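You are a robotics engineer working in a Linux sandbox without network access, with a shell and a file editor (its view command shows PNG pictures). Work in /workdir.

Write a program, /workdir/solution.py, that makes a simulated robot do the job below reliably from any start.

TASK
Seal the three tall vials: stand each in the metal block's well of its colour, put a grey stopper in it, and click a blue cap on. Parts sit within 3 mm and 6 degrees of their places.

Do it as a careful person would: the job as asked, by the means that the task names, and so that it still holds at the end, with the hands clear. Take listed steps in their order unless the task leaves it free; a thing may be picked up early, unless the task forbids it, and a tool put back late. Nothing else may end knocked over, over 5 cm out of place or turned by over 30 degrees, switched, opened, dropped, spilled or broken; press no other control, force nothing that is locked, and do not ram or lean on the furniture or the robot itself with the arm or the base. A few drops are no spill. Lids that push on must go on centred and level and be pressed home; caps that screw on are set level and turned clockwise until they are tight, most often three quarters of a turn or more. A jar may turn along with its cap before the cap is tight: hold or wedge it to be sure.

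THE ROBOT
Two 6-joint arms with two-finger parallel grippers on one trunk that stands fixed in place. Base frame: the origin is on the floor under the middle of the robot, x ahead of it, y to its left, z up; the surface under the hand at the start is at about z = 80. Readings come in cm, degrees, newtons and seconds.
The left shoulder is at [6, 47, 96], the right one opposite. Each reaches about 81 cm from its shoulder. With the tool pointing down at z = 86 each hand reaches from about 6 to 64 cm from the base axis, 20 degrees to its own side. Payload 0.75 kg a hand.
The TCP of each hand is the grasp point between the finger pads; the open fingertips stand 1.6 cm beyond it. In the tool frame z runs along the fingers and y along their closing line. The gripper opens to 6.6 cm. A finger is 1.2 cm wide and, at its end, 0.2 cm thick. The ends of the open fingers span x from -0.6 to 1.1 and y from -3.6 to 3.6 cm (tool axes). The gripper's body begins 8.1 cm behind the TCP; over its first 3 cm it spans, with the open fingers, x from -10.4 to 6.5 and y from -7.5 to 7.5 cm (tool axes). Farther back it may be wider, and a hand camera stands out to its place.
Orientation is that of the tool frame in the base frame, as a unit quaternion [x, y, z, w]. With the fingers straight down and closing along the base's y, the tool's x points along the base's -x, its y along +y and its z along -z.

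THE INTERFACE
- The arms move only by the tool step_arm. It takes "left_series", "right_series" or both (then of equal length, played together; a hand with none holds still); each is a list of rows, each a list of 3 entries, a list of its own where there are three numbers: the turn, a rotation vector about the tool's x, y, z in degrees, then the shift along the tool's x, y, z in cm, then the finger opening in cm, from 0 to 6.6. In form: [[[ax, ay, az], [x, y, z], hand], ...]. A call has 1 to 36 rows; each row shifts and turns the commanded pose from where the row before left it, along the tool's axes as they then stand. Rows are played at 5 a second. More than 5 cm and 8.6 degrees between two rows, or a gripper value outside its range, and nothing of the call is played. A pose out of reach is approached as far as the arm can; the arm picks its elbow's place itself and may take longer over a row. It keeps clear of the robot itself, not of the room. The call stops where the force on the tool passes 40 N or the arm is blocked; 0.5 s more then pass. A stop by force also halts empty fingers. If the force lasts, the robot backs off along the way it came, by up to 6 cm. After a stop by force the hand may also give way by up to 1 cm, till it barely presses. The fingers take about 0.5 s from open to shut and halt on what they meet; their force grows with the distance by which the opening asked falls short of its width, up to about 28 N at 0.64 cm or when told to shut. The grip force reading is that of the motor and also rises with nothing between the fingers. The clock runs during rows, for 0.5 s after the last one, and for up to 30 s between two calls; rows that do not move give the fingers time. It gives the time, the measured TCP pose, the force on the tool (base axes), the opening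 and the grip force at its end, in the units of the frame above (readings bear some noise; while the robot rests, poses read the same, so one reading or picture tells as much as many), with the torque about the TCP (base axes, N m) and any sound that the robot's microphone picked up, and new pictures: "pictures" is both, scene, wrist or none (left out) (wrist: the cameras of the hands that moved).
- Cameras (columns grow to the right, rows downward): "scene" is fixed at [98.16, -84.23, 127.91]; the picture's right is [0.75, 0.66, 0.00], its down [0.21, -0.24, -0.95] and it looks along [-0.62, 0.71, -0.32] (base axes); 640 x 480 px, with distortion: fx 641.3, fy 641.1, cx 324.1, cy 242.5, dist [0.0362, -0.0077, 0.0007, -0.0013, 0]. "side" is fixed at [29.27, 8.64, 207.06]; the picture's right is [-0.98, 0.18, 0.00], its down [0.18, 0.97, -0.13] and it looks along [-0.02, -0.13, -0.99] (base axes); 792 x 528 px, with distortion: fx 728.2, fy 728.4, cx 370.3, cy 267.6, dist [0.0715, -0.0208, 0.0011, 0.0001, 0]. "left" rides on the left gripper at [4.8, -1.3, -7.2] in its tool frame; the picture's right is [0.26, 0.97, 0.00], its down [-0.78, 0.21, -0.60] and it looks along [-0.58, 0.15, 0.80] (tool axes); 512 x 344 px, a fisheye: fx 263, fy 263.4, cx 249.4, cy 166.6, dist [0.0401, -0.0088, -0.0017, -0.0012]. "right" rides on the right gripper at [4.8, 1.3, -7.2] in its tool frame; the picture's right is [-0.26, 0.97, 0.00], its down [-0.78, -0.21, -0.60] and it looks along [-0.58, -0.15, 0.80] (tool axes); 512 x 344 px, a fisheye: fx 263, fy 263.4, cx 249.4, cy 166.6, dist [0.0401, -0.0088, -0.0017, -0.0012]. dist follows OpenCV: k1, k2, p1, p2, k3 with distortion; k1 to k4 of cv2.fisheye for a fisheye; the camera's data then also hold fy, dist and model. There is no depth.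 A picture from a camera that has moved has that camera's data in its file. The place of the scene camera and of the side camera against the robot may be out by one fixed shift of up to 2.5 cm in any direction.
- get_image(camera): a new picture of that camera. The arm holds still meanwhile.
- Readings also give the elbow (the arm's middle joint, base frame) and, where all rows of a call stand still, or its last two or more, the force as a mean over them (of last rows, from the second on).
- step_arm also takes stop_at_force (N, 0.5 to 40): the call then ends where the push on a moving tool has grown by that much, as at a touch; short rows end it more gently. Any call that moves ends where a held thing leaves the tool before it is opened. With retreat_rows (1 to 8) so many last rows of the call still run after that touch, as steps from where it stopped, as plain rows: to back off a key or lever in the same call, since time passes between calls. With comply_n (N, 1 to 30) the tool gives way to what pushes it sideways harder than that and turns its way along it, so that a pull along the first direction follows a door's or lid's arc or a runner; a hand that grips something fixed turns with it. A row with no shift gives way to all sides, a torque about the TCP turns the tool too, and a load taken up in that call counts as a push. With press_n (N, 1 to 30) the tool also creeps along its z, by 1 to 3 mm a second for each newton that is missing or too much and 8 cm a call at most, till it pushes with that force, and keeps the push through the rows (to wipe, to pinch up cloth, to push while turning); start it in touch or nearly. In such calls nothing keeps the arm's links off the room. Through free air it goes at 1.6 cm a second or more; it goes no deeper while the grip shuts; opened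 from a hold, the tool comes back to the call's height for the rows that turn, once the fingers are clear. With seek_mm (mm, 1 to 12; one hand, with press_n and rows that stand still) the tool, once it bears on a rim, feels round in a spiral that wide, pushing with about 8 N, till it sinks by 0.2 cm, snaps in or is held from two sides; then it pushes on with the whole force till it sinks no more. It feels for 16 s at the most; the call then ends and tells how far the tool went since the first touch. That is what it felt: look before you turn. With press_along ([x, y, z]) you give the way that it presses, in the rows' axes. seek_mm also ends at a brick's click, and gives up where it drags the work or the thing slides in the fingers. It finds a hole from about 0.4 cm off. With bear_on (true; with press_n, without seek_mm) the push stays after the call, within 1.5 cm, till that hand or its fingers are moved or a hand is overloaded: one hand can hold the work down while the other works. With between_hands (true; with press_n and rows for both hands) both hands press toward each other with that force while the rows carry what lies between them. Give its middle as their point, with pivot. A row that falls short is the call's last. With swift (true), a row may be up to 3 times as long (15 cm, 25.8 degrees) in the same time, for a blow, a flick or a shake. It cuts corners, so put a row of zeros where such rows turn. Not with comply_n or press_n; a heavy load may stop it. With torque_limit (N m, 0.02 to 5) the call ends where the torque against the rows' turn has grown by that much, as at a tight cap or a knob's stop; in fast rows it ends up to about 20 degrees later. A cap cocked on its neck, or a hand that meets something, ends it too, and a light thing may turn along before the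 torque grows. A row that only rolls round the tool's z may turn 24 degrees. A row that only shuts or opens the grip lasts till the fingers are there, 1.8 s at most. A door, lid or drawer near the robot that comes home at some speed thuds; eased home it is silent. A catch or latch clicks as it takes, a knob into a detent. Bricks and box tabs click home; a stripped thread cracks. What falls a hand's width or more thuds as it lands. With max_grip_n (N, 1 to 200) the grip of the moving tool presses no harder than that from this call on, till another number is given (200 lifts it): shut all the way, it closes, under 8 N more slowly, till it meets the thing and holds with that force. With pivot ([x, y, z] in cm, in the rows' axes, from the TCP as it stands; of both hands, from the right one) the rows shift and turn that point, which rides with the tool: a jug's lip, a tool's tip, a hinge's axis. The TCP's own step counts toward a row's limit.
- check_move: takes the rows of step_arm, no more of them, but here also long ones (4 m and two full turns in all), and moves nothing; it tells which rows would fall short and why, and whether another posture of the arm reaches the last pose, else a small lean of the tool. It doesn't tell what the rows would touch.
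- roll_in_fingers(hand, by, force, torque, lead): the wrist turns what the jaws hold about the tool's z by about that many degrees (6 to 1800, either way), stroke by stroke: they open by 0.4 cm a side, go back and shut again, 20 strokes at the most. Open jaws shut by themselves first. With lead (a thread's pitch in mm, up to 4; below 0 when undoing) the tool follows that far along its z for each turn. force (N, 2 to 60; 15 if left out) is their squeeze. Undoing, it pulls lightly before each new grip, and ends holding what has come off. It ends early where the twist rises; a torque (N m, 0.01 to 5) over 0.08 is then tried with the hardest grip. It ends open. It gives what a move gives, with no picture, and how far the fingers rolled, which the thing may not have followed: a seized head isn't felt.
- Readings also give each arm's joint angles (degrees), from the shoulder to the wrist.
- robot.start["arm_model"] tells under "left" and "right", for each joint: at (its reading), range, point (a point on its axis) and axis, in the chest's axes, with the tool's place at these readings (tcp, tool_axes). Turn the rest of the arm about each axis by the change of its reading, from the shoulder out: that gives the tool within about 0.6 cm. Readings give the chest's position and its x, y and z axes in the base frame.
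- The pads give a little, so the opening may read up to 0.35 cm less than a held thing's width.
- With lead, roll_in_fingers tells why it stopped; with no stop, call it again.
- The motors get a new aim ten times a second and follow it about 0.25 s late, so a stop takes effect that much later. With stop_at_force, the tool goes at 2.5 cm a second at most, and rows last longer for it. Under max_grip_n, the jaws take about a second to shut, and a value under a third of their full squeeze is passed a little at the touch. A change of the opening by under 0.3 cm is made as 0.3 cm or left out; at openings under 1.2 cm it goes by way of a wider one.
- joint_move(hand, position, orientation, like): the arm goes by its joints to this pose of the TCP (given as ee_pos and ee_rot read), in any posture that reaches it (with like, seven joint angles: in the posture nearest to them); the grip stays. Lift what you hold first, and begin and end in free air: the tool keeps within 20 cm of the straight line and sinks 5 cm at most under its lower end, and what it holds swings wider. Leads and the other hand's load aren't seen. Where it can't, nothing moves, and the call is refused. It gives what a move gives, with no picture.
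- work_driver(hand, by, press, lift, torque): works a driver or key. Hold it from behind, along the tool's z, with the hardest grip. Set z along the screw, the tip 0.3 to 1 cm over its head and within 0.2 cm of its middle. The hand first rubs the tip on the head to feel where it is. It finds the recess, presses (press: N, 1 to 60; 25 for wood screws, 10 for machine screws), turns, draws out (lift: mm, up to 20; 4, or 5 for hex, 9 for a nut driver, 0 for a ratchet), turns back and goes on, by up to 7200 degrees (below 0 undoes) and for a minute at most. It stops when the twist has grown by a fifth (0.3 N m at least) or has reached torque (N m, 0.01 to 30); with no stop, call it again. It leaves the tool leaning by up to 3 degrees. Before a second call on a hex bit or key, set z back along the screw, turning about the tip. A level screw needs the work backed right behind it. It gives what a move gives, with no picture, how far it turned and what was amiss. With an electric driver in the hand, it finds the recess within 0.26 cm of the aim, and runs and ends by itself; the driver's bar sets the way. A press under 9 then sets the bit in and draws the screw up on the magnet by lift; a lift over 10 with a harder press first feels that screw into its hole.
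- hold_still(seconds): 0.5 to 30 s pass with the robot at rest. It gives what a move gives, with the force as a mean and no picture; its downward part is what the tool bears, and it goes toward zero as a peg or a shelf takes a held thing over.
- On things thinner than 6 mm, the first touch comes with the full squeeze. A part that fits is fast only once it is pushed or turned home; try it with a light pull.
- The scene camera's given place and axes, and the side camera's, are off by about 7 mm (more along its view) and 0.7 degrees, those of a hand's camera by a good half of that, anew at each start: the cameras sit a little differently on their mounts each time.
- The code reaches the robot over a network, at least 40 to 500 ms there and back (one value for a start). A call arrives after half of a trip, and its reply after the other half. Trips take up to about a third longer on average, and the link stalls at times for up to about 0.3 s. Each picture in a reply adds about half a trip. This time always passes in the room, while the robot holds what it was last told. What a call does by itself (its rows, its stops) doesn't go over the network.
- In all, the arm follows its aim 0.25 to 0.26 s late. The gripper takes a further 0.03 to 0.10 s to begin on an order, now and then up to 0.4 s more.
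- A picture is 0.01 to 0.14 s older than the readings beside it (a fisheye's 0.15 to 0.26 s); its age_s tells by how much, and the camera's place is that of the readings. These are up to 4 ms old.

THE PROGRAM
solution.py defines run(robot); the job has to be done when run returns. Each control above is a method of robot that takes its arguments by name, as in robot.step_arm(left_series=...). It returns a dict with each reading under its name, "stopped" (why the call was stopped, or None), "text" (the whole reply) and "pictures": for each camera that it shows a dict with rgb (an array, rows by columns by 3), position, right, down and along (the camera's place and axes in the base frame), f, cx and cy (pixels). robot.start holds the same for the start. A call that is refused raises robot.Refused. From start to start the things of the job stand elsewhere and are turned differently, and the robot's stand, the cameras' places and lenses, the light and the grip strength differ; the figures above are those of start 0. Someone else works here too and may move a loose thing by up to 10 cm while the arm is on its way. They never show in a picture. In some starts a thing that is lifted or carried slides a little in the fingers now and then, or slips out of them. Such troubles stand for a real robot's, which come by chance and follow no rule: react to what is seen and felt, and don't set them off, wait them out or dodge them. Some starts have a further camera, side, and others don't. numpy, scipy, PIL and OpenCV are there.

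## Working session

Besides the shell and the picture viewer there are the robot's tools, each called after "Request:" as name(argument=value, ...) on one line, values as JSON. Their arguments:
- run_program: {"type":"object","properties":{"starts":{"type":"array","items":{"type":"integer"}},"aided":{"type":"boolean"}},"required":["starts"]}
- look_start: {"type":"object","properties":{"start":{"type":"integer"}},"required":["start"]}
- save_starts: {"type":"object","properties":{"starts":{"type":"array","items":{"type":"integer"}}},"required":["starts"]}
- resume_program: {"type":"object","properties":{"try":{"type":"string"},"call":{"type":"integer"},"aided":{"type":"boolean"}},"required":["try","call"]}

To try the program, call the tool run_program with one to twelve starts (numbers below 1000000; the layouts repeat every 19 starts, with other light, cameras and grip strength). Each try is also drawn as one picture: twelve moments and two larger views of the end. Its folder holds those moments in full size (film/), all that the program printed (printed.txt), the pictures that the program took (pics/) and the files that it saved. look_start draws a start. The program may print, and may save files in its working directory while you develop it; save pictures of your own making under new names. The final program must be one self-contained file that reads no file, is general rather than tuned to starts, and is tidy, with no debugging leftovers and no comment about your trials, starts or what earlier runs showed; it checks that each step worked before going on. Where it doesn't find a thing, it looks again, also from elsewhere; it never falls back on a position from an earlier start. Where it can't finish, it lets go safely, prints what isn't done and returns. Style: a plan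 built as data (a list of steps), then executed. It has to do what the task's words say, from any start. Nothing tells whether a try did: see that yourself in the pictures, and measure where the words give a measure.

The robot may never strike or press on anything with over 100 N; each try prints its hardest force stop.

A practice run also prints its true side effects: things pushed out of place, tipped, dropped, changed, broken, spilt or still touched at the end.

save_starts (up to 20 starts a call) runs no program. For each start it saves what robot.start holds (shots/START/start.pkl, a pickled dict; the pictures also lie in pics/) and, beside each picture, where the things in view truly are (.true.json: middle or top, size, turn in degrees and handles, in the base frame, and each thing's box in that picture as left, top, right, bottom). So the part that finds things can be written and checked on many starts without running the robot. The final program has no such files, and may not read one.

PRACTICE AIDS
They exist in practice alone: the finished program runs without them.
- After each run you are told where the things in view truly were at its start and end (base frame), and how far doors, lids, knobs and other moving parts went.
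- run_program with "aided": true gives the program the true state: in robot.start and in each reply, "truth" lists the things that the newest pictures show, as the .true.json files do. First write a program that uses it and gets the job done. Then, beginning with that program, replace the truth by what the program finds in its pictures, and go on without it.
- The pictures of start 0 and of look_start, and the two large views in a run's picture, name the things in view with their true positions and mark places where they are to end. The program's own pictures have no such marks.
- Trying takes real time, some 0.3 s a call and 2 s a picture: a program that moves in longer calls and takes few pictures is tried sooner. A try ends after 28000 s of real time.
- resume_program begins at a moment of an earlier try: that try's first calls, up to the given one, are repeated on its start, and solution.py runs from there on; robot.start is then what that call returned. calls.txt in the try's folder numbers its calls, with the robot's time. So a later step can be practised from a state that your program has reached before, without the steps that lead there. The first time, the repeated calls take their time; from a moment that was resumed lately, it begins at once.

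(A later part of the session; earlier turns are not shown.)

```bash
cd /workdir && cat src/b_vision.py src/c_hand.py
```

```text
# ---------------------------------------------------------------- pictures

@dataclass(frozen=True)
class Shape:
    """A round thing.  Each section is (radius, height, radius, height) about the point
    that stands for the thing, which is `height` over the bench when it stands there."""
    sections: tuple
    height: float
    foot: float = 0.0       # how far the thing reaches below that point
    top: float = 0.0        # and above it


SHAPES = {
    "ring": Shape(((1.96, 0.0, 1.96, 0.0),), 2.8),
    "vial": Shape(((1.14, -0.84, 1.14, 0.84),), 4.7, 4.7, 2.8),     # its coloured band
    "stopper": Shape(((0.96, -0.2, 0.96, 0.2), (0.6, -1.02, 0.62, -0.5)), 1.17, 1.17, 0.2),
    "cap": Shape(((1.27, -0.68, 1.27, 0.68),), 0.71, 0.71, 0.69),
    "small hole": Shape(((0.6, 0.0, 0.6, 0.0),), 0.8),
    "large hole": Shape(((1.2, 0.0, 1.2, 0.0),), 1.6),
}
KINDS_OF = {"red": ("ring", "vial"), "green": ("ring", "vial"), "yellow": ("ring", "vial"),
            "blue": ("cap",), "grey": ("stopper",), "dark": ("small hole", "large hole")}
TINTS = {"red": (1, -0.7, -0.3), "green": (-0.8, 1, -0.2), "yellow": (0.4, 0.6, -1),
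         "blue": (-0.2, -0.8, 1), "grey": (-0.33, -0.34, -0.33), "dark": (-0.33, -0.34, -0.33)}
HUES = {"red": (340, 374), "yellow": (38, 64), "green": (105, 172), "blue": (211, 248)}


@dataclass
class Fit:
    """A shape fitted in one picture."""
    kind: str
    colour: str
    centre: np.ndarray
    axis: np.ndarray
    support: float          # share of the whole outline that lies on an edge
    agreement: float        # the same share of the part that is in view
    scatter: float          # px
    size: float             # px
    information: np.ndarray


class Picture:
    """A hand camera's picture; R (columns right, down, along) and c place the camera."""

    def __init__(self, data):
        self.rgb = np.ascontiguousarray(data["rgb"]).astype(np.float32)
        self.focal = np.array([data["f"], data.get("fy", data["f"])])
        self.middle = np.array([data["cx"], data["cy"]])
        self.dist = np.array(data.get("dist", [0.0] * 4))[:4]
        axes = np.column_stack([data["right"], data["down"], data["along"]])
        self.R = Rotation.from_matrix(axes).as_matrix()
        self.c = np.array(data["position"], float)
        self.hidden = np.zeros(self.rgb.shape[:2], np.uint8)
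        self.masks = self._colour_masks()

    def _bend(self, theta):
        return 1 + sum(k * theta ** (2 * i + 2) for i, k in enumerate(self.dist))

    def project(self, points):
        v = (points - self.c) @ self.R
        r = np.hypot(v[..., 0], v[..., 1]) + 1e-9
        theta = np.minimum(np.arctan2(r, v[..., 2]), 1.5)
        return self.middle + self.focal * v[..., :2] * (theta * self._bend(theta) / r)[..., None]

    def rays(self, pixels):
        m = (np.asarray(pixels, float) - self.middle) / self.focal
        r = theta = np.linalg.norm(m, axis=-1, keepdims=True) + 1e-9
        for _ in range(6):
            theta = r / self._bend(theta)
        return np.concatenate([m / r * np.sin(theta), np.cos(theta)], -1) @ self.R.T

    def on_plane(self, pixels, z):
        ray = self.rays(pixels)
        return self.c + ray * ((z - self.c[2]) / np.minimum(ray[..., 2:], -1e-3))

    def in_view(self, pixels, margin=2):
        rows, columns = self.hidden.shape
        u, v = np.round(pixels[..., 0]).astype(int), np.round(pixels[..., 1]).astype(int)
        inside = (u >= margin) & (u < columns - margin) & (v >= margin) & (v < rows - margin)
        return inside & (self.hidden[np.clip(v, 0, rows - 1), np.clip(u, 0, columns - 1)] == 0)

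    @staticmethod
    def sample(image, pixels):
        return cv2.remap(image, pixels.astype(np.float32), None, cv2.INTER_LINEAR,
                         borderMode=cv2.BORDER_REPLICATE)

    def _colour_masks(self):
        smooth = cv2.GaussianBlur(self.rgb, (0, 0), 0.8)
        grey = smooth.mean(2)
        bright = smooth[(grey > np.percentile(grey, 55)) & (smooth.max(2) < 250)]
        if len(bright) > 500:
            white = np.median(bright, 0)
            gain = np.clip(white.mean() / white, 0.8, 1.25).astype(np.float32)
            self.rgb, smooth = self.rgb * gain, smooth * gain
        hue, saturation, value = cv2.split(cv2.cvtColor(smooth, cv2.COLOR_RGB2HSV))
        chroma = saturation * value
        masks = {name: ((hue - low) % 360 < high - low) & (saturation > 0.3) & (chroma > 22)
                 for name, (low, high) in HUES.items()}
        around = cv2.morphologyEx(grey, cv2.MORPH_CLOSE, np.ones((75, 75), np.uint8))
        self.shade = grey / np.maximum(around, 1)
        self.plain = (saturation < 0.25) | (chroma < 18)
        self.vivid = saturation > 0.62
        return masks

    def blobs(self, colour):
        """Middle and area of each patch of this colour."""
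        if colour in self.masks:
            layers = [self.masks[colour], self.masks[colour] & self.vivid]
        else:
            limits = (0.4, 0.55) if colour == "dark" else (0.45, 0.55, 0.65, 0.75)
            layers = [self.plain & (self.shade < limit) for limit in limits]
        for layer in layers:
            mask = (layer & (self.hidden == 0)).astype(np.uint8)
            for contour in cv2.findContours(mask, cv2.RETR_LIST, cv2.CHAIN_APPROX_SIMPLE)[0]:
                m = cv2.moments(cv2.convexHull(contour))
                if m["m00"] > 14 and cv2.contourArea(contour, True) < 0:
                    yield np.array([m["m10"], m["m01"]]) / m["m00"], m["m00"]

    def outline(self, kind, centre, axis):
        """Points on the shape's outline (about its centre) and their outward normals."""
        phi = np.linspace(0, 2 * np.pi, 48, endpoint=False)
        circle = np.column_stack([np.cos(phi), np.sin(phi), 0 * phi]) @ frame_along(axis).T
        loops = []
        for r0, z0, r1, z1 in SHAPES[kind].sections:
            points = circle * r0 + axis * z0
            if z1 != z0:
                points = np.vstack([points, circle * r1 + axis * z1])
            hull = cv2.convexHull(self.project(centre + points).astype(np.float32),
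                                  returnPoints=False)[:, 0]
            if kind == "vial":      # glass: only the band's near half counts
                facing = np.flatnonzero(circle @ (self.c - centre) > r0)
                if len(facing) > 4:
                    side = circle[facing] @ np.cross(axis, self.c - centre)
                    facing = facing[np.argsort(side)]
                    hull = np.r_[facing, facing[::-1] + len(phi)]
            loops.append(points[hull])
        pixels = [self.project(centre + loop).astype(np.float32) for loop in loops]
        points, normals = [], []
        for i, (loop, uv) in enumerate(zip(loops, pixels)):
            run = np.r_[0, np.cumsum(np.linalg.norm(np.roll(uv, -1, 0) - uv, axis=1))]
            at = np.linspace(0, run[-1], int(np.clip(run[-1] / 2, 16, 90)), endpoint=False)
            along = np.column_stack([np.interp(at, run, np.r_[x, x[0]]) for x in loop.T])
            here = self.project(centre + along)
            tangent = unit(np.roll(here, -1, 0) - np.roll(here, 1, 0) + 1e-9)
            normal = tangent[:, ::-1] * [1, -1] * np.sign(cv2.contourArea(uv, True))
            keep = np.ones(len(at), bool)
            for other in pixels[:i] + pixels[i + 1:]:
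                keep &= [cv2.pointPolygonTest(other, tuple(p), True) < -2 for p in here]
            points.append(along[keep])
            normals.append(normal[keep])
        return np.vstack(points), np.vstack(normals)

    def edges(self, colour, pixels, normals, reach):
        """How far along each normal the colour ends, and whether an edge is there."""
        steps = np.arange(-reach - 2.5, reach + 2.51, 0.5)
        line = pixels[:, None] + normals[:, None] * steps[:, None]
        beside = normals[:, None, ::-1] * [0.8, -0.8]
        profile = sum(self.sample(self.rgb, line + s * beside) for s in (-1, 0, 1)) / 3
        tint = profile @ np.array(TINTS[colour])
        kernel = np.array([[1, 2, 2, 0, -2, -2, -1]]) / 5
        drop = cv2.filter2D(tint, -1, kernel)
        if colour == "grey":        # a finger behind it is darker, the bench is lighter
            drop = np.abs(drop)
        peak = (drop >= np.roll(drop, 1, 1)) & (drop >= np.roll(drop, -1, 1))
        score = drop * peak * np.exp(-0.5 * (steps / (0.8 * reach)) ** 2) * (abs(steps) <= reach)
        rows, best = np.arange(len(pixels)), np.clip(score.argmax(1), 4, len(steps) - 5)
        before, at, after = (drop[rows, best + i] for i in (-1, 0, 1))
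        bend = np.minimum(before - 2 * at + after, -1e-6)
        offset = steps[best] + 0.25 * np.clip((before - after) / bend, -1, 1)
        found = score[rows, best] > 7
        inner = line[rows, best - 3]
        if colour in self.masks:
            mask = cv2.dilate(self.masks[colour].astype(np.uint8), np.ones((3, 3), np.uint8))
            found &= self.sample(mask, inner[None])[0] > 0
        else:
            found &= self.sample(self.plain.astype(np.uint8), inner[None])[0] > 0
        return offset, found

    def fit(self, kind, colour, centre, axis=UP, reach=6.0, sway=0.0):
        """Move the shape till its outline lies on edges; sway (radians) frees its axis."""
        centre, first_axis = np.array(centre, float), axis
        ray, distance = unit(centre - self.c), np.linalg.norm(centre - self.c)
        first = centre.copy()
        prior = np.zeros((5, 5))
        prior[:3, :3] = np.eye(3) * 1e-2 + np.outer(ray, ray) / (0.06 * distance) ** 2
        prior[3:, 3:] = np.eye(2) / max(sway, 1e-4) ** 2
        for reach in (reach, reach, max(2.0, reach / 2), 2.0, 2.0):
            points, normals = self.outline(kind, centre, axis)
            pixels = self.project(centre + points)
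            visible = self.in_view(pixels)
            if visible.sum() < 8:
                return None
            offset, found = self.edges(colour, pixels, normals, reach)
            found &= visible
            if found.sum() < 8:
                return None
            across = frame_along(axis)[:, :2].T
            moves = list(np.eye(3)) + [np.outer(points @ axis, a) - np.outer(points @ a, axis)
                                       for a in across]
            J = np.column_stack([((self.project(centre + points + 1e-3 * m) - pixels)
                                  * normals).sum(1) * 1e3 for m in moves])
            drift = np.r_[centre - first, across @ (axis - first_axis)]
            step = np.zeros(5)
            for scale in (reach, reach / 2, reach / 4, reach / 4):
                weight = found / (1 + ((offset - J @ step) / scale) ** 2) ** 2
                information = J.T @ (J * weight[:, None])
                step = np.linalg.solve(information + prior, J.T @ (weight * offset) - prior @ drift)
            centre, axis = centre + step[:3], unit(axis + step[3:] @ across)
            if not 0.5 < np.linalg.norm(centre - self.c) / distance < 2:
                return None
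        error = np.abs(offset - J @ step)
        good = found & (error < 0.9)
        if good.sum() < 8:
            return None
        return Fit(kind, colour, centre, axis, good.mean(), good.sum() / visible.sum(),
                   np.sqrt(np.mean(error[good] ** 2)), np.ptp(pixels, axis=0).max(), information)

    def fit_blob(self, kind, colour, middle, area, z, axis=UP):
        """Fit the shape to a patch, if the patch has about the size it would have at height z."""
        aim = np.array(middle)
        for _ in range(2):
            centre = self.on_plane(aim, z)
            if not 4 < np.linalg.norm(centre - self.c) < 60:
                return None
            pixels = self.project(centre + self.outline(kind, centre, axis)[0])
            m = cv2.moments(cv2.convexHull(pixels.astype(np.float32)))
            if not 0.4 * m["m00"] < area < 2.0 * m["m00"]:
                return None
            aim += middle - np.array([m["m10"], m["m01"]]) / m["m00"]
        reach = np.clip(0.2 * np.sqrt(area), 2.5, 9)
        return self.fit(kind, colour, self.on_plane(aim, z), axis, reach)

    def standing_things(self):
        """Every known thing that the picture shows standing on the bench."""
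        fits = []
        for colour, kinds in KINDS_OF.items():
            seen = []
            for middle, area in self.blobs(colour):
                if any(np.linalg.norm(middle - m) < 1.5 and 0.8 < area / a < 1.25 for m, a in seen):
                    continue
                seen.append((middle, area))
                for kind in kinds:
                    z = BENCH + SHAPES[kind].height
                    fit = self.fit_blob(kind, colour, middle, area, z)
                    if fit and fit.support > 0.6 and fit.agreement > 0.72 and fit.size > 9:
                        if 0.8 < (self.c[2] - fit.centre[2]) / (self.c[2] - z) < 1.25:
                            fits.append(fit)
        kept = []
        for fit in sorted(fits, key=lambda f: (f.colour not in HUES, f.colour == "dark"
                                               and f.agreement < 0.95, f.scatter - f.agreement)):
            if not any(self.covers(other, fit) for other in kept):
                kept.append(fit)
        return kept

    def covers(self, one, other):
        """Whether the other's middle lies on the body of the one."""
        shape = SHAPES[one.kind]
        ends = [0.0] if other.colour in HUES else np.linspace(-shape.foot, shape.top, 9)
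        body = self.project(one.centre + np.outer(ends, one.axis))
        return np.linalg.norm(body - self.project(other.centre), axis=1).min() < 0.45 * one.size


# ---------------------------------------------------------------- hand and arm calibration

# One finger about its inner face, in the tool frame: corners of the tip, and the way the
# two long edges run that the hand's camera sees.
TIP_NEAR, TIP_FAR = np.array([0.87, 0.0, 1.56]), np.array([-0.10, 0.0, 1.56])
TIP_BACK = TIP_NEAR + [0.0, 0.25, 0.0]
FAR_EDGE, NEAR_EDGE = np.array([-0.362, 0.1, -1.0]), np.array([0.203, 0.424, -1.0])
KNUCKLE = np.array([[x, y, z] for x in (-1.0, 2.5) for y in (0.6, 3.8) for z in (-3.0, -6.0)])


def both_fingers(points, width):
    return [(points + [0, width / 2, 0]) * [1, side, 1] for side in (-1, 1)]


def finger_mask(picture, p, R, width, grow=3):
    """Where the fingers of the tool at (p, R) are in the picture."""
    steps = np.linspace(0, 7, 15)[:, None]
    blade = np.vstack([TIP_FAR + FAR_EDGE * steps, TIP_BACK + NEAR_EDGE * steps,
                       TIP_NEAR + [0.203, 0.1, -1] * steps])
    slices = [blade[[i, i + 1, i + 15, i + 16, i + 30, i + 31]] for i in range(14)]
    mask = np.zeros(picture.hidden.shape, np.uint8)
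    for solid in slices + [KNUCKLE]:
        for points in both_fingers(solid, width):
            pixels = np.round(picture.project(p + points @ R.T)).astype(np.int32)
            cv2.fillConvexPoly(mask, cv2.convexHull(pixels), 1)
    return cv2.dilate(mask, np.ones((grow, grow), np.uint8))


def fit_fingers(pictures, c, R):
    """The camera's true place (c, R) in the tool frame, from the fingers' edges in
    pictures given as (picture, opening)."""
    lines = [(TIP_NEAR, TIP_FAR - TIP_NEAR, np.linspace(0.2, 0.8, 8), 1),
             (TIP_FAR, FAR_EDGE, np.linspace(0.3, 4, 16), 1),
             (TIP_BACK, NEAR_EDGE, np.linspace(0.3, 3, 16), -1)]
    points = np.vstack([start + way * at[:, None] for start, way, at, _ in lines])
    ahead = np.vstack([start + way * (at[:, None] + 0.01 * sense)
                       for start, way, at, sense in lines])
    spread = np.r_[[0.35] * 3, np.radians([0.3] * 3)]

    def project(picture, x, where):
        picture.c, picture.R = c + x[:3], turn(x[3:]) @ R
        return picture.project(where)

    x = np.zeros(6)
    for reach in (24, 20, 12, 6, 3, 2, 2):
        rows = []
        for picture, width in pictures:
            kept = picture.c, picture.R
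            for side, here, there in zip((-1, 1), both_fingers(points, width),
                                         both_fingers(ahead, width)):
                pixels = project(picture, x, here)
                normals = unit(project(picture, x, there) - pixels)[:, ::-1] * [-side, side]
                offset, found = picture.edges("dark", pixels, normals, reach)
                J = [((project(picture, x + 1e-4 * e, here) - pixels) * normals).sum(1) * 1e4
                     for e in np.eye(6)]
                rows.append(np.column_stack(J + [offset])[found])
            picture.c, picture.R = kept
        J, offset = np.hsplit(np.vstack(rows), [6])
        offset, step = offset[:, 0], np.zeros(6)
        for scale in (reach, reach / 2, reach / 4, reach / 4):
            weight = 1 / len(pictures) / (1 + ((offset - J @ step) / scale) ** 2) ** 2
            step = np.linalg.solve(J.T @ (J * weight[:, None]) + np.diag(spread ** -2.0),
                                   J.T @ (weight * offset) - x / spread ** 2)
        x += step
    share = (np.abs(offset - J @ step) < 0.8).sum() / (2 * len(points) * len(pictures))
    return c + x[:3], turn(x[3:]) @ R, share


# What can be off in an arm: joint zeros (6), sag of four joints under the arm's weight,
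# the camera's turn (3) and shift (3) on the tool, and the place of the arm's foot (3).
ARM_SPREAD = np.r_[np.radians([1.5, 1.0, 1.0, 3.0, 3.0, 3.0]), np.radians([0.1, 0.2, 0.5, 0.5]),
                   np.radians([0.4] * 3), [0.15] * 3, [0.25] * 3]


def weight_torques(p, axes, points):
    """Gravity's torque on joints two to five, in rough units."""
    links = [((points[1] + points[2]) / 2, 1.0, 1), ((points[2] + points[4]) / 2, 0.8, 3),
             ((points[4] + p) / 2, 0.8, 4)]
    return np.array([sum(axes[j] @ np.cross(at - points[j], -UP * mass / 10)
                         for at, mass, last in links if j <= last) for j in range(1, 5)])


def true_cameras(error, c, R, axes, points, torques):
    """Where cameras truly are that read (c, R), for an arm with this error; all stacked."""
    c = c + R @ error[13:16]
    R = R @ turn(error[10:13])
    off = np.tile(error[:6], (len(c), 1))
    off[:, 1:5] += torques * error[6:10]
    for j in reversed(range(6)):
        Q = turn(axes[:, j] * off[:, j:j + 1])
        c = points[:, j] + np.einsum("nij,nj->ni", Q, c - points[:, j])
        R = Q @ R
    return c + error[16:19], R
```

```bash
cd /workdir && cat src/d_survey.py src/e_arm.py
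```

```text
# ---------------------------------------------------------------- what stands where

@dataclass(eq=False)
class View:
    """A picture, with the arm's readings in the form that `true_cameras` takes."""
    hand: str
    picture: Picture
    reading: tuple
    found: list = field(default_factory=list)       # (kind, colour, ray in the camera's axes)


@dataclass(eq=False)
class Mark:
    """A thing that stands on the bench, and the rays along which views have seen it."""
    kind: str
    colour: str
    at: np.ndarray
    rays: dict = field(default_factory=dict)
    belief: float = 0.0     # rises when it is seen, falls when it should be and isn't
    gone: bool = False


class Survey:
    """The things on the bench and the arms' errors, adjusted together."""

    def __init__(self):
        self.error = {hand: np.zeros(len(ARM_SPREAD)) for hand in HANDS}
        self.views, self.marks = [], []

    def place(self, view):
        c, R = true_cameras(self.error[view.hand], *(x[None] for x in view.reading))
        view.picture.c, view.picture.R = c[0], R[0]

    def add(self, view, gate=0.7):
        picture = view.picture
        view.found = [(fit.kind, fit.colour, unit((fit.centre - picture.c) @ picture.R))
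                      for fit in picture.standing_things()]
        self.views.append(view)
        self.match(view, gate)
        if gate < 1:
            self.check(view)
        self.adjust(gate)

    def match(self, view, gate):
        """Give each find to the nearest mark of its sort, or begin a new mark."""
        self.place(view)
        picture = view.picture
        for kind, colour, ray in view.found:
            way = picture.R @ ray
            distance = (BENCH + SHAPES[kind].height - picture.c[2]) / min(way[2], -0.05)
            at = picture.c + way * distance
            alike = [m for m in self.marks if (m.kind, m.colour) == (kind, colour)
                     and not m.gone and view not in m.rays]
            misses = [np.linalg.norm(np.cross(m.at - at, way)) for m in alike]
            single = gate > 1 and kind in ("ring", "vial")
            if alike and min(misses) < gate * (2.5 if single else 1):
                mark = alike[int(np.argmin(misses))]
            else:
                mark = Mark(kind, colour, at)
                self.marks.append(mark)
            mark.rays[view] = ray
            mark.belief = min(max(mark.belief, 0) + 1, 4)

    def check(self, view):
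        """Look straight at each mark that the view should show and hasn't."""
        picture = view.picture
        for mark in self.marks:
            if mark.gone or view in mark.rays or np.linalg.norm(mark.at - picture.c) > 40:
                continue
            if not picture.in_view(picture.project(mark.at), margin=20):
                continue
            fit = picture.fit(mark.kind, mark.colour, mark.at, reach=3.0)
            if fit and fit.support > 0.55 and fit.agreement > 0.7 and self.agrees(fit, mark, view):
                mark.rays[view] = unit((fit.centre - picture.c) @ picture.R)
                mark.belief = min(mark.belief + 0.5, 4)
            else:
                mark.belief -= 0.5
        self.marks = [m for m in self.marks if m.belief > -1 or len(m.rays) > 3]

    @staticmethod
    def agrees(fit, mark, view):
        ray, off = mark.at - view.picture.c, fit.centre - mark.at
        return (np.linalg.norm(np.cross(unit(ray), off)) < 0.4
                and abs(unit(ray) @ off) < 0.1 * np.linalg.norm(ray))

    def rebuild(self):
        """Sort all finds afresh, ever more strictly, as the calibration gets better."""
        for gate in (1.0, 0.6):
            self.marks = []
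            for view in self.views:
                self.match(view, gate)
            self.adjust(gate)
        for view in self.views:
            self.place(view)
            self.check(view)
        self.adjust(gate)

    def adjust(self, gate):
        """Robust least squares over the arms' errors and the places of the marks."""
        marks = [m for m in self.marks if len(m.rays) > 1]
        if not marks:
            return
        number = {view: i for i, view in enumerate(self.views)}
        views, which, rays = map(np.array, zip(*[(number[view], k, ray) for k, m in enumerate(marks)
                                                 for view, ray in m.rays.items()]))
        sides = np.array([HANDS.index(view.hand) for view in self.views])
        readings = [np.array(x) for x in zip(*[view.reading for view in self.views])]
        errors = np.array([self.error[hand] for hand in HANDS])
        places = np.array([m.at for m in marks])
        blur = np.array([0.06 if m.kind == "vial" else 0.03 for m in marks])[which]

        def misses(errors, places):
            (c0, R0), (c1, R1) = (true_cameras(error, *readings) for error in errors)
            c, R = np.where(sides[:, None], c1, c0), np.where(sides[:, None, None], R1, R0)
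            ways = np.einsum("ni,nij->nj", places[which] - c[views], R[views])
            noise = np.hypot(0.0015, blur / np.linalg.norm(ways, axis=1))
            return (unit(ways) - rays) / noise[:, None]

        n, rows = len(ARM_SPREAD), np.arange(len(rays))
        prior = np.r_[np.tile(ARM_SPREAD, 2) ** -2.0, np.full(2 * len(marks), 1e-2)]
        for scale in (12 * gate, 5 * gate, max(2.0, 2 * gate)):
            miss = misses(errors, places)
            J = np.zeros((len(rays), 3, len(prior)))
            for k, e in enumerate(np.eye(n)):
                J[rows, :, sides[views] * n + k] = (misses(errors + 1e-5 * e, places) - miss) * 1e5
            for k, e in enumerate(np.eye(3)[:2]):
                J[rows, :, 2 * n + 2 * which + k] = (misses(errors, places + 1e-5 * e) - miss) * 1e5
            weight = np.repeat(1 / (1 + (miss ** 2).sum(1) / scale ** 2), 3)
            J = J.reshape(-1, len(prior))
            drift = np.r_[errors.ravel(), np.zeros(2 * len(marks))]
            step = np.linalg.solve(J.T @ (J * weight[:, None]) + np.diag(prior),
                                   -J.T @ (weight * miss.ravel()) - prior * drift)
            errors = errors + step[:2 * n].reshape(2, n)
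            places[:, :2] += step[2 * n:].reshape(-1, 2)
        self.error = dict(zip(HANDS, errors))
        self.misfit = np.median(np.linalg.norm(miss, axis=1))
        for mark, at in zip(marks, places):
            mark.at = at

    def standing(self, kind, colour=None):
        """The marks of this sort that can be trusted, the surest first."""
        marks = [m for m in self.marks if m.kind == kind and colour in (None, m.colour)
                 and not m.gone and m.belief > 0 and len(m.rays) > 1]
        return sorted(marks, key=lambda m: (-m.belief, -len(m.rays)))


# ---------------------------------------------------------------- one arm

LONGEST_REACH = 58.8        # from the shoulder to the wrist, short of a straight elbow
HAND_LENGTH = 20.0


class Arm:
    """Moves one arm to true poses and takes its camera's pictures."""

    def __init__(self, robot, hand, survey):
        start = robot.start
        self.robot, self.hand, self.survey = robot, hand, survey
        self.side = 1 if hand == "left" else -1
        self.chain = Chain(start["arm_model"][hand], np.array(start["chest position"]))
        self.read(start)
        self.aim, self.opening = self.chain.forward(self.q)[:2], self.width
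        self.slack, self.play_band = np.zeros(6), np.zeros(6)
        picture, (p, R) = Picture(start["pictures"][hand]), self.aim
        self.camera = (picture.c - p) @ R, R.T @ picture.R

    def read(self, reply):
        p = np.array(reply[self.hand + "_ee_pos"])
        R = Rotation.from_quat(reply[self.hand + "_ee_rot"]).as_matrix()
        rough = np.radians(reply[self.hand + "_joint angles"])[Chain.USED]
        exact = self.chain.inverse(p, R, rough)
        self.q = rough if exact is None else exact
        self.width = reply[self.hand + "_width"]
        self.force = np.array(reply[self.hand + "_contact_force"])
        self.reply = reply

    def reading(self, p, R, axes, points):
        return (p + R @ self.camera[0], R @ self.camera[1], axes, points,
                weight_torques(p, axes, points))

    def corrected(self, *state):
        c, R = true_cameras(self.survey.error[self.hand], *(x[None] for x in self.reading(*state)))
        R = R[0] @ self.camera[1].T
        return c[0] - R @ self.camera[0], R

    def pose(self):
        """Where the tool truly is."""
        return self.corrected(*self.chain.forward(self.q))

    def bearing(self, p):
        return azimuth_of(p - self.chain.shoulder)

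    def joints(self, p, R, seed=None):
        """Joints that truly put the tool at (p, R), or None if they are beyond the arm."""
        wrist = p - HAND_LENGTH * R[:, 2]
        if np.linalg.norm(wrist - self.chain.shoulder) > LONGEST_REACH + 3:
            return None
        if seed is None:
            bearing = self.bearing(wrist)
            twist = (bearing + 90 - azimuth_of(R[:, 1]) + 180) % 360 - 180
            seed = np.radians([-bearing * self.side, 10, 80, 0, 70, -twist * self.side])
        q = self.chain.inverse(p, R, seed, self.corrected)
        if q is None:
            return None
        low, high = self.chain.limits.T
        points = self.chain.forward(q)[3]
        within = np.all((q > low + 0.04) & (q < high - 0.04))
        return q if within and np.linalg.norm(points[4] - points[1]) <= LONGEST_REACH else None

    def play(self, poses, opening=None, picture=False, **options):
        """Command these poses (as the readings have them), one row each."""
        self.opening = self.opening if opening is None else opening
        rows = [[np.degrees(R.T @ turn_between(R, next_R)).round(6).tolist(),
                 (R.T @ (next_p - p)).tolist(), float(self.opening)]
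                for (p, R), (next_p, next_R) in zip([self.aim, *poses], poses)]
        lead = self.lead()
        self.read(self.robot.step_arm(**{self.hand + "_series": rows},
                                      pictures="wrist" if picture else "none", **options))
        self.aim = poses[-1]
        self.slack = np.clip(self.slack + self.lead() - lead, -self.play_band, self.play_band)
        if self.reply["stopped"] or "out of reach" in self.reply["text"]:
            self.aim, self.slack = self.chain.forward(self.q)[:2], np.zeros(6)
        return not self.reply["stopped"]

    def lead(self):
        """How far each joint's command is ahead of the joint."""
        aimed = self.chain.inverse(*self.aim, self.q)
        return np.zeros(6) if aimed is None else aimed - self.q

    def feel_play(self):
        """Rock the joints to learn how far friction lets each trail its command."""
        middle, leads = self.q, []
        for size in (2.0, -2.0, 2.2, -2.2, 2.4, -2.4):
            way = np.radians(size) * np.array([1, -1, 1, 1, 1, 1])
            path = np.linspace(self.q + self.lead(), middle + way, 7)[1:]
            self.play([self.chain.forward(q)[:2] for q in path])
            leads.append(self.lead() * np.sign(way))
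        self.play_band = np.clip(np.mean(leads, 0), 0, np.radians(1.2))

    def sweep(self, p, R, opening=None, pace=3.0):
        """Move through free air to (p, R), by the joints, never sinking below the straight way."""
        first, goal = self.q + self.lead(), self.joints(p, R)
        if goal is None:
            raise Trouble("a place is out of reach")
        rough = [self.chain.forward(q)[:2] for q in np.linspace(first, goal, 9)]
        length = max(max(np.linalg.norm(b[0] - a[0]) / pace,
                         np.degrees(np.linalg.norm(turn_between(a[1], b[1]))) / 6.5)
                     for a, b in zip(rough, rough[1:]))
        path = np.linspace(first, goal, int(8 * length) + 2)
        poses = []
        for q, z in zip(path[1:], np.linspace(rough[0][0][2], rough[-1][0][2], len(path))[1:]):
            here, facing = self.chain.forward(q)[:2]
            poses.append((here + UP * max(z - here[2], 0), facing))
        for i in range(0, len(poses), 36):
            if not self.play(poses[i:i + 36], opening):
                raise Trouble("the arm met something on its way")

    def step(self, target, point=np.zeros(3), pace=1.0, **options):
        """Shift the tool, unturned, so that its point comes to the target, allowing for play."""
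        p, R = self.pose()
        miss = target - (p + R @ point)
        here, facing, axes, points = self.chain.forward(self.q)
        to_joints = np.linalg.inv(np.vstack([np.cross(axes, here - points).T, axes.T]))[:, :3]
        to_point = np.cross(axes, here + facing @ point - points).T
        shift = miss.copy()
        for _ in range(60):
            ahead = self.slack + to_joints @ shift
            shift += 0.7 * (miss - to_point @ (ahead - np.clip(ahead, -self.play_band, self.play_band)))
        shares = np.linspace(0, 1, int(np.linalg.norm(shift) / pace) + 3)[1:]
        return self.play([(self.aim[0] + shift * share, self.aim[1]) for share in shares], **options)

    def look(self):
        """A view from where the arm rests."""
        self.play([self.aim] * 2, picture=True)
        view = View(self.hand, Picture(self.reply["pictures"][self.hand]),
                    self.reading(*self.chain.forward(self.q)))
        self.survey.place(view)
        view.picture.hidden = finger_mask(view.picture, *self.pose(), self.width)
        return view

    def find_fingers(self):
        """Tell the camera's true place on the tool from the fingers' edges."""
        picture = self.look().picture
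        c, R, share = fit_fingers([(picture, self.width)], *self.camera)
        if share > 0.7:
            self.camera = c, R
        return share > 0.7
```

```bash
cd /workdir/dev && cat mk.sh shim.py p_common.py p3.py common.py brief.sh show.py
```

```text
#!/bin/bash
# mk.sh probe.py : src (a..e or all) + probe -> solution.py
cd /workdir; (cat src/*.py; echo; echo "import sys; sys.path.insert(0,'/workdir/dev')"; echo "from shim import *"; cat "$@") > solution.py; python3 -m py_compile solution.py && wc -l solution.py
# development wrapper: logs every call, keeps replies
import pickle, time, numpy as np
np.set_printoptions(suppress=True,precision=2,linewidth=200)
def log(*a):
    with open('log.txt','a') as f: print(*a,file=f)
class Spy:
    def __init__(s,robot):
        s._r=robot; s.start=robot.start; s.Refused=robot.Refused; s.n=0; s.truth=robot.start.get('truth'); s.LOG=[('start',{},robot.start)]
    def __getattr__(s,name):
        f=getattr(s._r,name)
        def call(**kw):
            r=f(**kw); s.n+=1; s.LOG.append((name,kw,r))
            if r.get('truth'): s.truth=r['truth']
            h='left' if 'left_series' in kw or kw.get('hand')=='left' else 'right'
            lines=[l for l in r['text'].split('\n') if l and not l.split(':')[0] in r and 'joints allow' not in l and 'mean force' not in l]
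            if h+'_ee_pos' in r: log(f'#{s.n}',name[:4],h[0],len(kw.get(h+'_series',[])),'P' if r.get('pictures') else '',r[h+'_ee_pos'],'F',r[h+'_contact_force'],'w',r[h+'_width'],r[h+'_grip_force'],'t',r['clock'],r['stopped'] or '',lines or '')
            return r
        return call
    def save(s): pickle.dump(s.LOG,open('log.pkl','wb'))
    def find(s,name,near=None):
        T=[t for t in s.truth if name in t['name']]
        if near is not None: T.sort(key=lambda t:np.linalg.norm(np.array(t['centre'][:2])-near[:2]))
        return T[0] if T else None
TOUR = [(22, 42, 104, -20, -5), (20, 24, 104, 0, -5), (18, 6, 103, -20, 0), (26, -2, 100, -60, 10),
        (32, 4, 97, -10, 20), (40, 2, 97, -80, 25), (42, 10, 95, -45, 35), (48, 18, 99, -110, 10),
        (38, 16, 96, -40, 0), (30, 22, 95, 10, 25), (28, 16, 96, -110, 15), (44, 34, 100, -100, 0),
        (32, 30, 102, 30, -10)]
def park(a): 
    p=np.array([18,50*a.side,104.]); a.sweep(p,leaning(a.bearing(p),0),pace=4.5)
def truth_marks(T):
    L=[]
    for t in T:
        if 'yaw' not in t: continue
        c=np.array(t['centre']);u=level(t['yaw']);n=t['name']
        if n=='sealing block': L+=[('ring',k,c+u*s) for s,k in zip((-5.6,0,5.6),COLOURS)]
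        if n=='snap cap': L.append(('cap','blue',c))
        if n=='rubber stopper': L.append(('stopper','grey',c))
        if 'headspace' in n: L.append(('vial',dict(wood='red',cork='green',resin='yellow')[n.split()[0]],c))
        if 'holder' in n: L+=[('large hole' if 'vial' in n else 'small hole','dark',c+u*s) for s in(-5.6,0,5.6)]
    return L
def report(S,T):
    M=truth_marks(T)
    for m in sorted(S.marks,key=lambda m:m.kind):
        d=[(m.at-t[2])[:2] for t in M if t[:2]==(m.kind,m.colour)]
        log(m.kind,m.colour,m.at,len(m.rays),m.belief,min(d,key=np.linalg.norm) if d else None)
    log('misfit',S.misfit)
    for h in HANDS: log(np.degrees(S.error[h][:13]),S.error[h][13:])
def calibrate(robot):
    S=Survey(); A={h:Arm(robot,h,S) for h in HANDS}
    for a in A.values(): park(a)
    for a in A.values():
        for i,(x,y,z,az,lean) in enumerate(TOUR):
            a.sweep(np.array([x,y*a.side,z]),leaning(az*a.side,lean),pace=4.5)
            if i==1: pass
            if not getattr(a,'ok',False): a.ok=a.find_fingers(); log('fingers',a.ok,a.camera[0])
            t=time.process_time(); S.add(a.look(),gate=2.5); log('cpu',time.process_time()-t,len(S.views[-1].found),len(S.marks))
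        park(a)
    t=time.process_time(); S.rebuild(); log('rebuild',time.process_time()-t)
    return S,A
def at(a,point): p,R=a.pose(); return p+R@point
def settle(a,target,point,tol=.07,n=6):
    for i in range(n):
        a.step(target,point); e=at(a,point)-target
        if np.hypot(*e[:2])<tol and abs(e[2])<2*tol: break
    log('settle',i+1,e)
def grip(a,w,**kw): a.play([a.aim]*3,opening=w,**kw)
def refine(a,mark,tag=''):
    v=a.look(); pic=v.picture; f=pic.fit(mark.kind,mark.colour,mark.at,reach=8)
    if f is None: log('refine',tag,'none'); return mark.at
    x=pic.on_plane(pic.project(f.centre),mark.at[2]); log('refine',tag,mark.kind,x-mark.at,'bysize',f.centre-mark.at,'%.2f %.2f %.2f'%(f.support,f.agreement,f.scatter)); return x
def held(a,kind,colour,point,tag='',sway=0,up=UP):
    v=a.look(); pic=v.picture; p,R=a.pose(); f=pic.fit(kind,colour,p+R@point,reach=10,sway=sway)
    if f is None: log('held',tag,'none'); return point
    log('held',tag,kind,(f.centre-p)@R-point,'axis',f.axis,'%.2f %.2f %.2f'%(f.support,f.agreement,f.scatter)); return (f.centre-p)@R
def tell(robot,name,near):
    t=robot.find(name,near); log('TRUE',name,t and (t['centre'],t.get('tilt')))
def run(robot):
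    robot=Spy(robot)
    try:
        S,A=calibrate(robot); a=A['right']; a.play_band=np.radians([.25,.65,.4,.18,.2,.22])
        ring=S.standing('ring','red')[0]
        lean=25
        def fetch(mark,point,w,name):
            R=leaning(a.bearing(mark.at),lean); P=mark.at-R@point
            a.sweep(np.r_[P[:2],97],R,opening=w); a.sweep(P+UP*(7 if mark.kind=='vial' else 5),R); x=refine(a,mark,'high')
            a.step(x+UP*(4.5 if mark.kind=='vial' else 2),point); x=refine(a,mark,'low')
            a.step(x+UP*1,point); settle(a,x,point); x=refine(a,mark,'there')
            grip(a,0); p,R=a.pose(); point=(x-p)@R; point[1]=0; log('point',point); held(a,mark.kind,mark.colour,point,'gripped'); tell(robot,name,x)
            a.step(x+UP*3,point); held(a,mark.kind,mark.colour,point,'lifted'); tell(robot,name,x)
            a.sweep(np.r_[P[:2],99],leaning(a.bearing(mark.at),lean)); return point
        def put(mark,point,z_free,z_end,name,force):
            R=leaning(a.bearing(ring.at),lean); T=np.r_[ring.at[:2],z_free]
            a.sweep(np.r_[(T-R@point)[:2],99],R); a.sweep(T-R@point+UP*3,R); x=refine(a,ring,'high'); T[:2]=x[:2]
            a.step(T+UP*1,point); x=refine(a,ring,'low'); T[:2]=x[:2]; held(a,mark.kind,mark.colour,point,'over')
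            settle(a,T,point); a.look(); tell(robot,name,T); f0=a.force[2]
            for z in np.arange(z_free-.3,z_end,-.3):
                T[2]=z; a.step(T,point); e=at(a,point)-T; log('down %.2f -> %.2f'%(z,z+e[2]),e,np.degrees(a.lead()))
                if a.force[2]>force: break
            a.look(); tell(robot,name,T); tell(robot,'wood',T); held(a,mark.kind,mark.colour,point,'end')
            a.step(at(a,point)+UP*0.05,point)
            grip(a,3.6); a.step(at(a,point)+UP*3,point); a.look(); tell(robot,name,T); tell(robot,'wood',T); tell(robot,'block',T)
            a.sweep(np.r_[T[:2],99],R)
        v=S.standing('vial','red')[0]
        up=lambda h:leaning(0,lean).T@UP*h
        pt=fetch(v,np.array([.3,0,.3])+up(-1.1),4.0,'wood'); put(v,pt,88.0,83.5,'wood',9)
        s=min(S.standing('stopper'),key=lambda m:apart(m.at,[32,-1])); pt=fetch(s,np.array([.36,0,1.2]),3.6,'rubber'); put(s,pt,90.0,84,'rubber',14)
        c=min(S.standing('cap'),key=lambda m:apart(m.at,[25,-2])); pt=fetch(c,np.array([.36,0,1.1]),4.2,'snap'); put(c,pt,90.3,84,'snap',30)
    finally: robot.save()
import sys, glob, pickle, os
def source(upto='z'):
    return ''.join(open(f).read() for f in sorted(glob.glob('/workdir/src/*.py')) if os.path.basename(f)[0]<=upto)
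exec(compile(source(),'/workdir/tmp/all.py','exec')); open('/workdir/tmp/all.py','w').write(source())
np.set_printoptions(suppress=True,precision=2,linewidth=200)
def load(run): return pickle.load(open(f'/workdir/runs/{run}/log.pkl','rb'))
def draw(pic,fits,k=3,crop=None):
    im=cv2.resize(np.clip(pic.rgb,0,255).astype(np.uint8)[:,:,::-1],None,fx=k,fy=k,interpolation=cv2.INTER_CUBIC).copy()
    for f in fits:
        p,n=pic.outline(f.kind,f.centre,f.axis); uv=(pic.project(f.centre+p)+.5)*k-.5
        for u in uv: cv2.circle(im,(int(round(u[0])),int(round(u[1]))),1,(255,0,255),-1)
        u=uv.min(0); cv2.putText(im,f'{f.kind[:2]}{f.support:.2f}/{f.agreement:.2f}',(int(u[0]),int(u[1])-3),0,.4,(0,90,255),1)
    return im
def sheet(ims,cols,name='/workdir/tmp/a.png'):
    H=max(i.shape[0] for i in ims);W=max(i.shape[1] for i in ims)
    ims=[cv2.copyMakeBorder(i,0,H-i.shape[0],0,W-i.shape[1],0) for i in ims]
    ims+=[ims[0]*0]*(-len(ims)%cols)
    cv2.imwrite(name,np.vstack([np.hstack(ims[i:i+cols]) for i in range(0,len(ims),cols)]))
class Replay:
    """Feeds logged replies back, whatever is asked."""
    class Refused(Exception): pass
    class End(BaseException): pass
    def __init__(s,run,upto=None): s.L=load(run)[:upto]; s.start=s.L[0][2]; s.n=0
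    def __getattr__(s,name):
        def call(**kw):
            s.n+=1
            if s.n>=len(s.L): raise Replay.End()
            assert s.L[s.n][0]==name,(s.n,name,s.L[s.n][0])
            return s.L[s.n][2]
        return call
def views(run,S=None,upto=None):
    """Arms and the views of all picture calls of a run."""
    L=load(run)[:upto]; S=S or Survey()
    class Rb: start=L[0][2]
    A={h:Arm(Rb,h,S) for h in HANDS}; done=set()
    def gen():
        for n,(name,kw,r) in enumerate(L):
            for h in HANDS:
                if n and h+'_series' in kw and h in r.get('pictures',{}):
                    a=A[h]; a.play=lambda *x,**k:a.read(r)
                    if h not in done:
                        if a.find_fingers(): done.add(h)
                        continue
                    yield n,a,a.look()
    return L,S,A,gen()
#!/bin/bash
sed -n '/rebuild/,$p' /workdir/runs/$1*/log.txt | awk '/^point/{print} /^(refine|held|TRUE|settle)/{print} /^down/{print prev, $0} {prev=$0}' | sed 's/step [rl]//' | cut -c1-220
import sys,cv2,glob,pickle,numpy as np
# show.py run cols scale [x0,y0,x1,y1] n1 n2 ...
run=glob.glob('/workdir/runs/'+sys.argv[1]+'*')[0]; cols=int(sys.argv[2]); k=float(sys.argv[3]); ims=[]; box=None
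L=pickle.load(open(run+'/log.pkl','rb'))
for a in sys.argv[4:]:
    if ',' in a: box=list(map(int,a.split(','))); continue
    for p in L[int(a)][2]['pictures'].values():
        im=np.ascontiguousarray(p['rgb'][:,:,::-1])
        if box: im=im[box[1]:box[3],box[0]:box[2]]
        im=cv2.resize(im,None,fx=k,fy=k,interpolation=cv2.INTER_CUBIC); cv2.putText(im,a,(3,14),0,.5,(0,0,255),1); ims.append(im)
H=max(i.shape[0] for i in ims);W=max(i.shape[1] for i in ims)
ims=[cv2.copyMakeBorder(i,0,H-i.shape[0],0,W-i.shape[1],0) for i in ims]; ims+=[ims[0]*0]*(-len(ims)%cols)
cv2.imwrite('/workdir/tmp/a.png',np.vstack([np.hstack(ims[i:i+cols]) for i in range(0,len(ims),cols)]))
```

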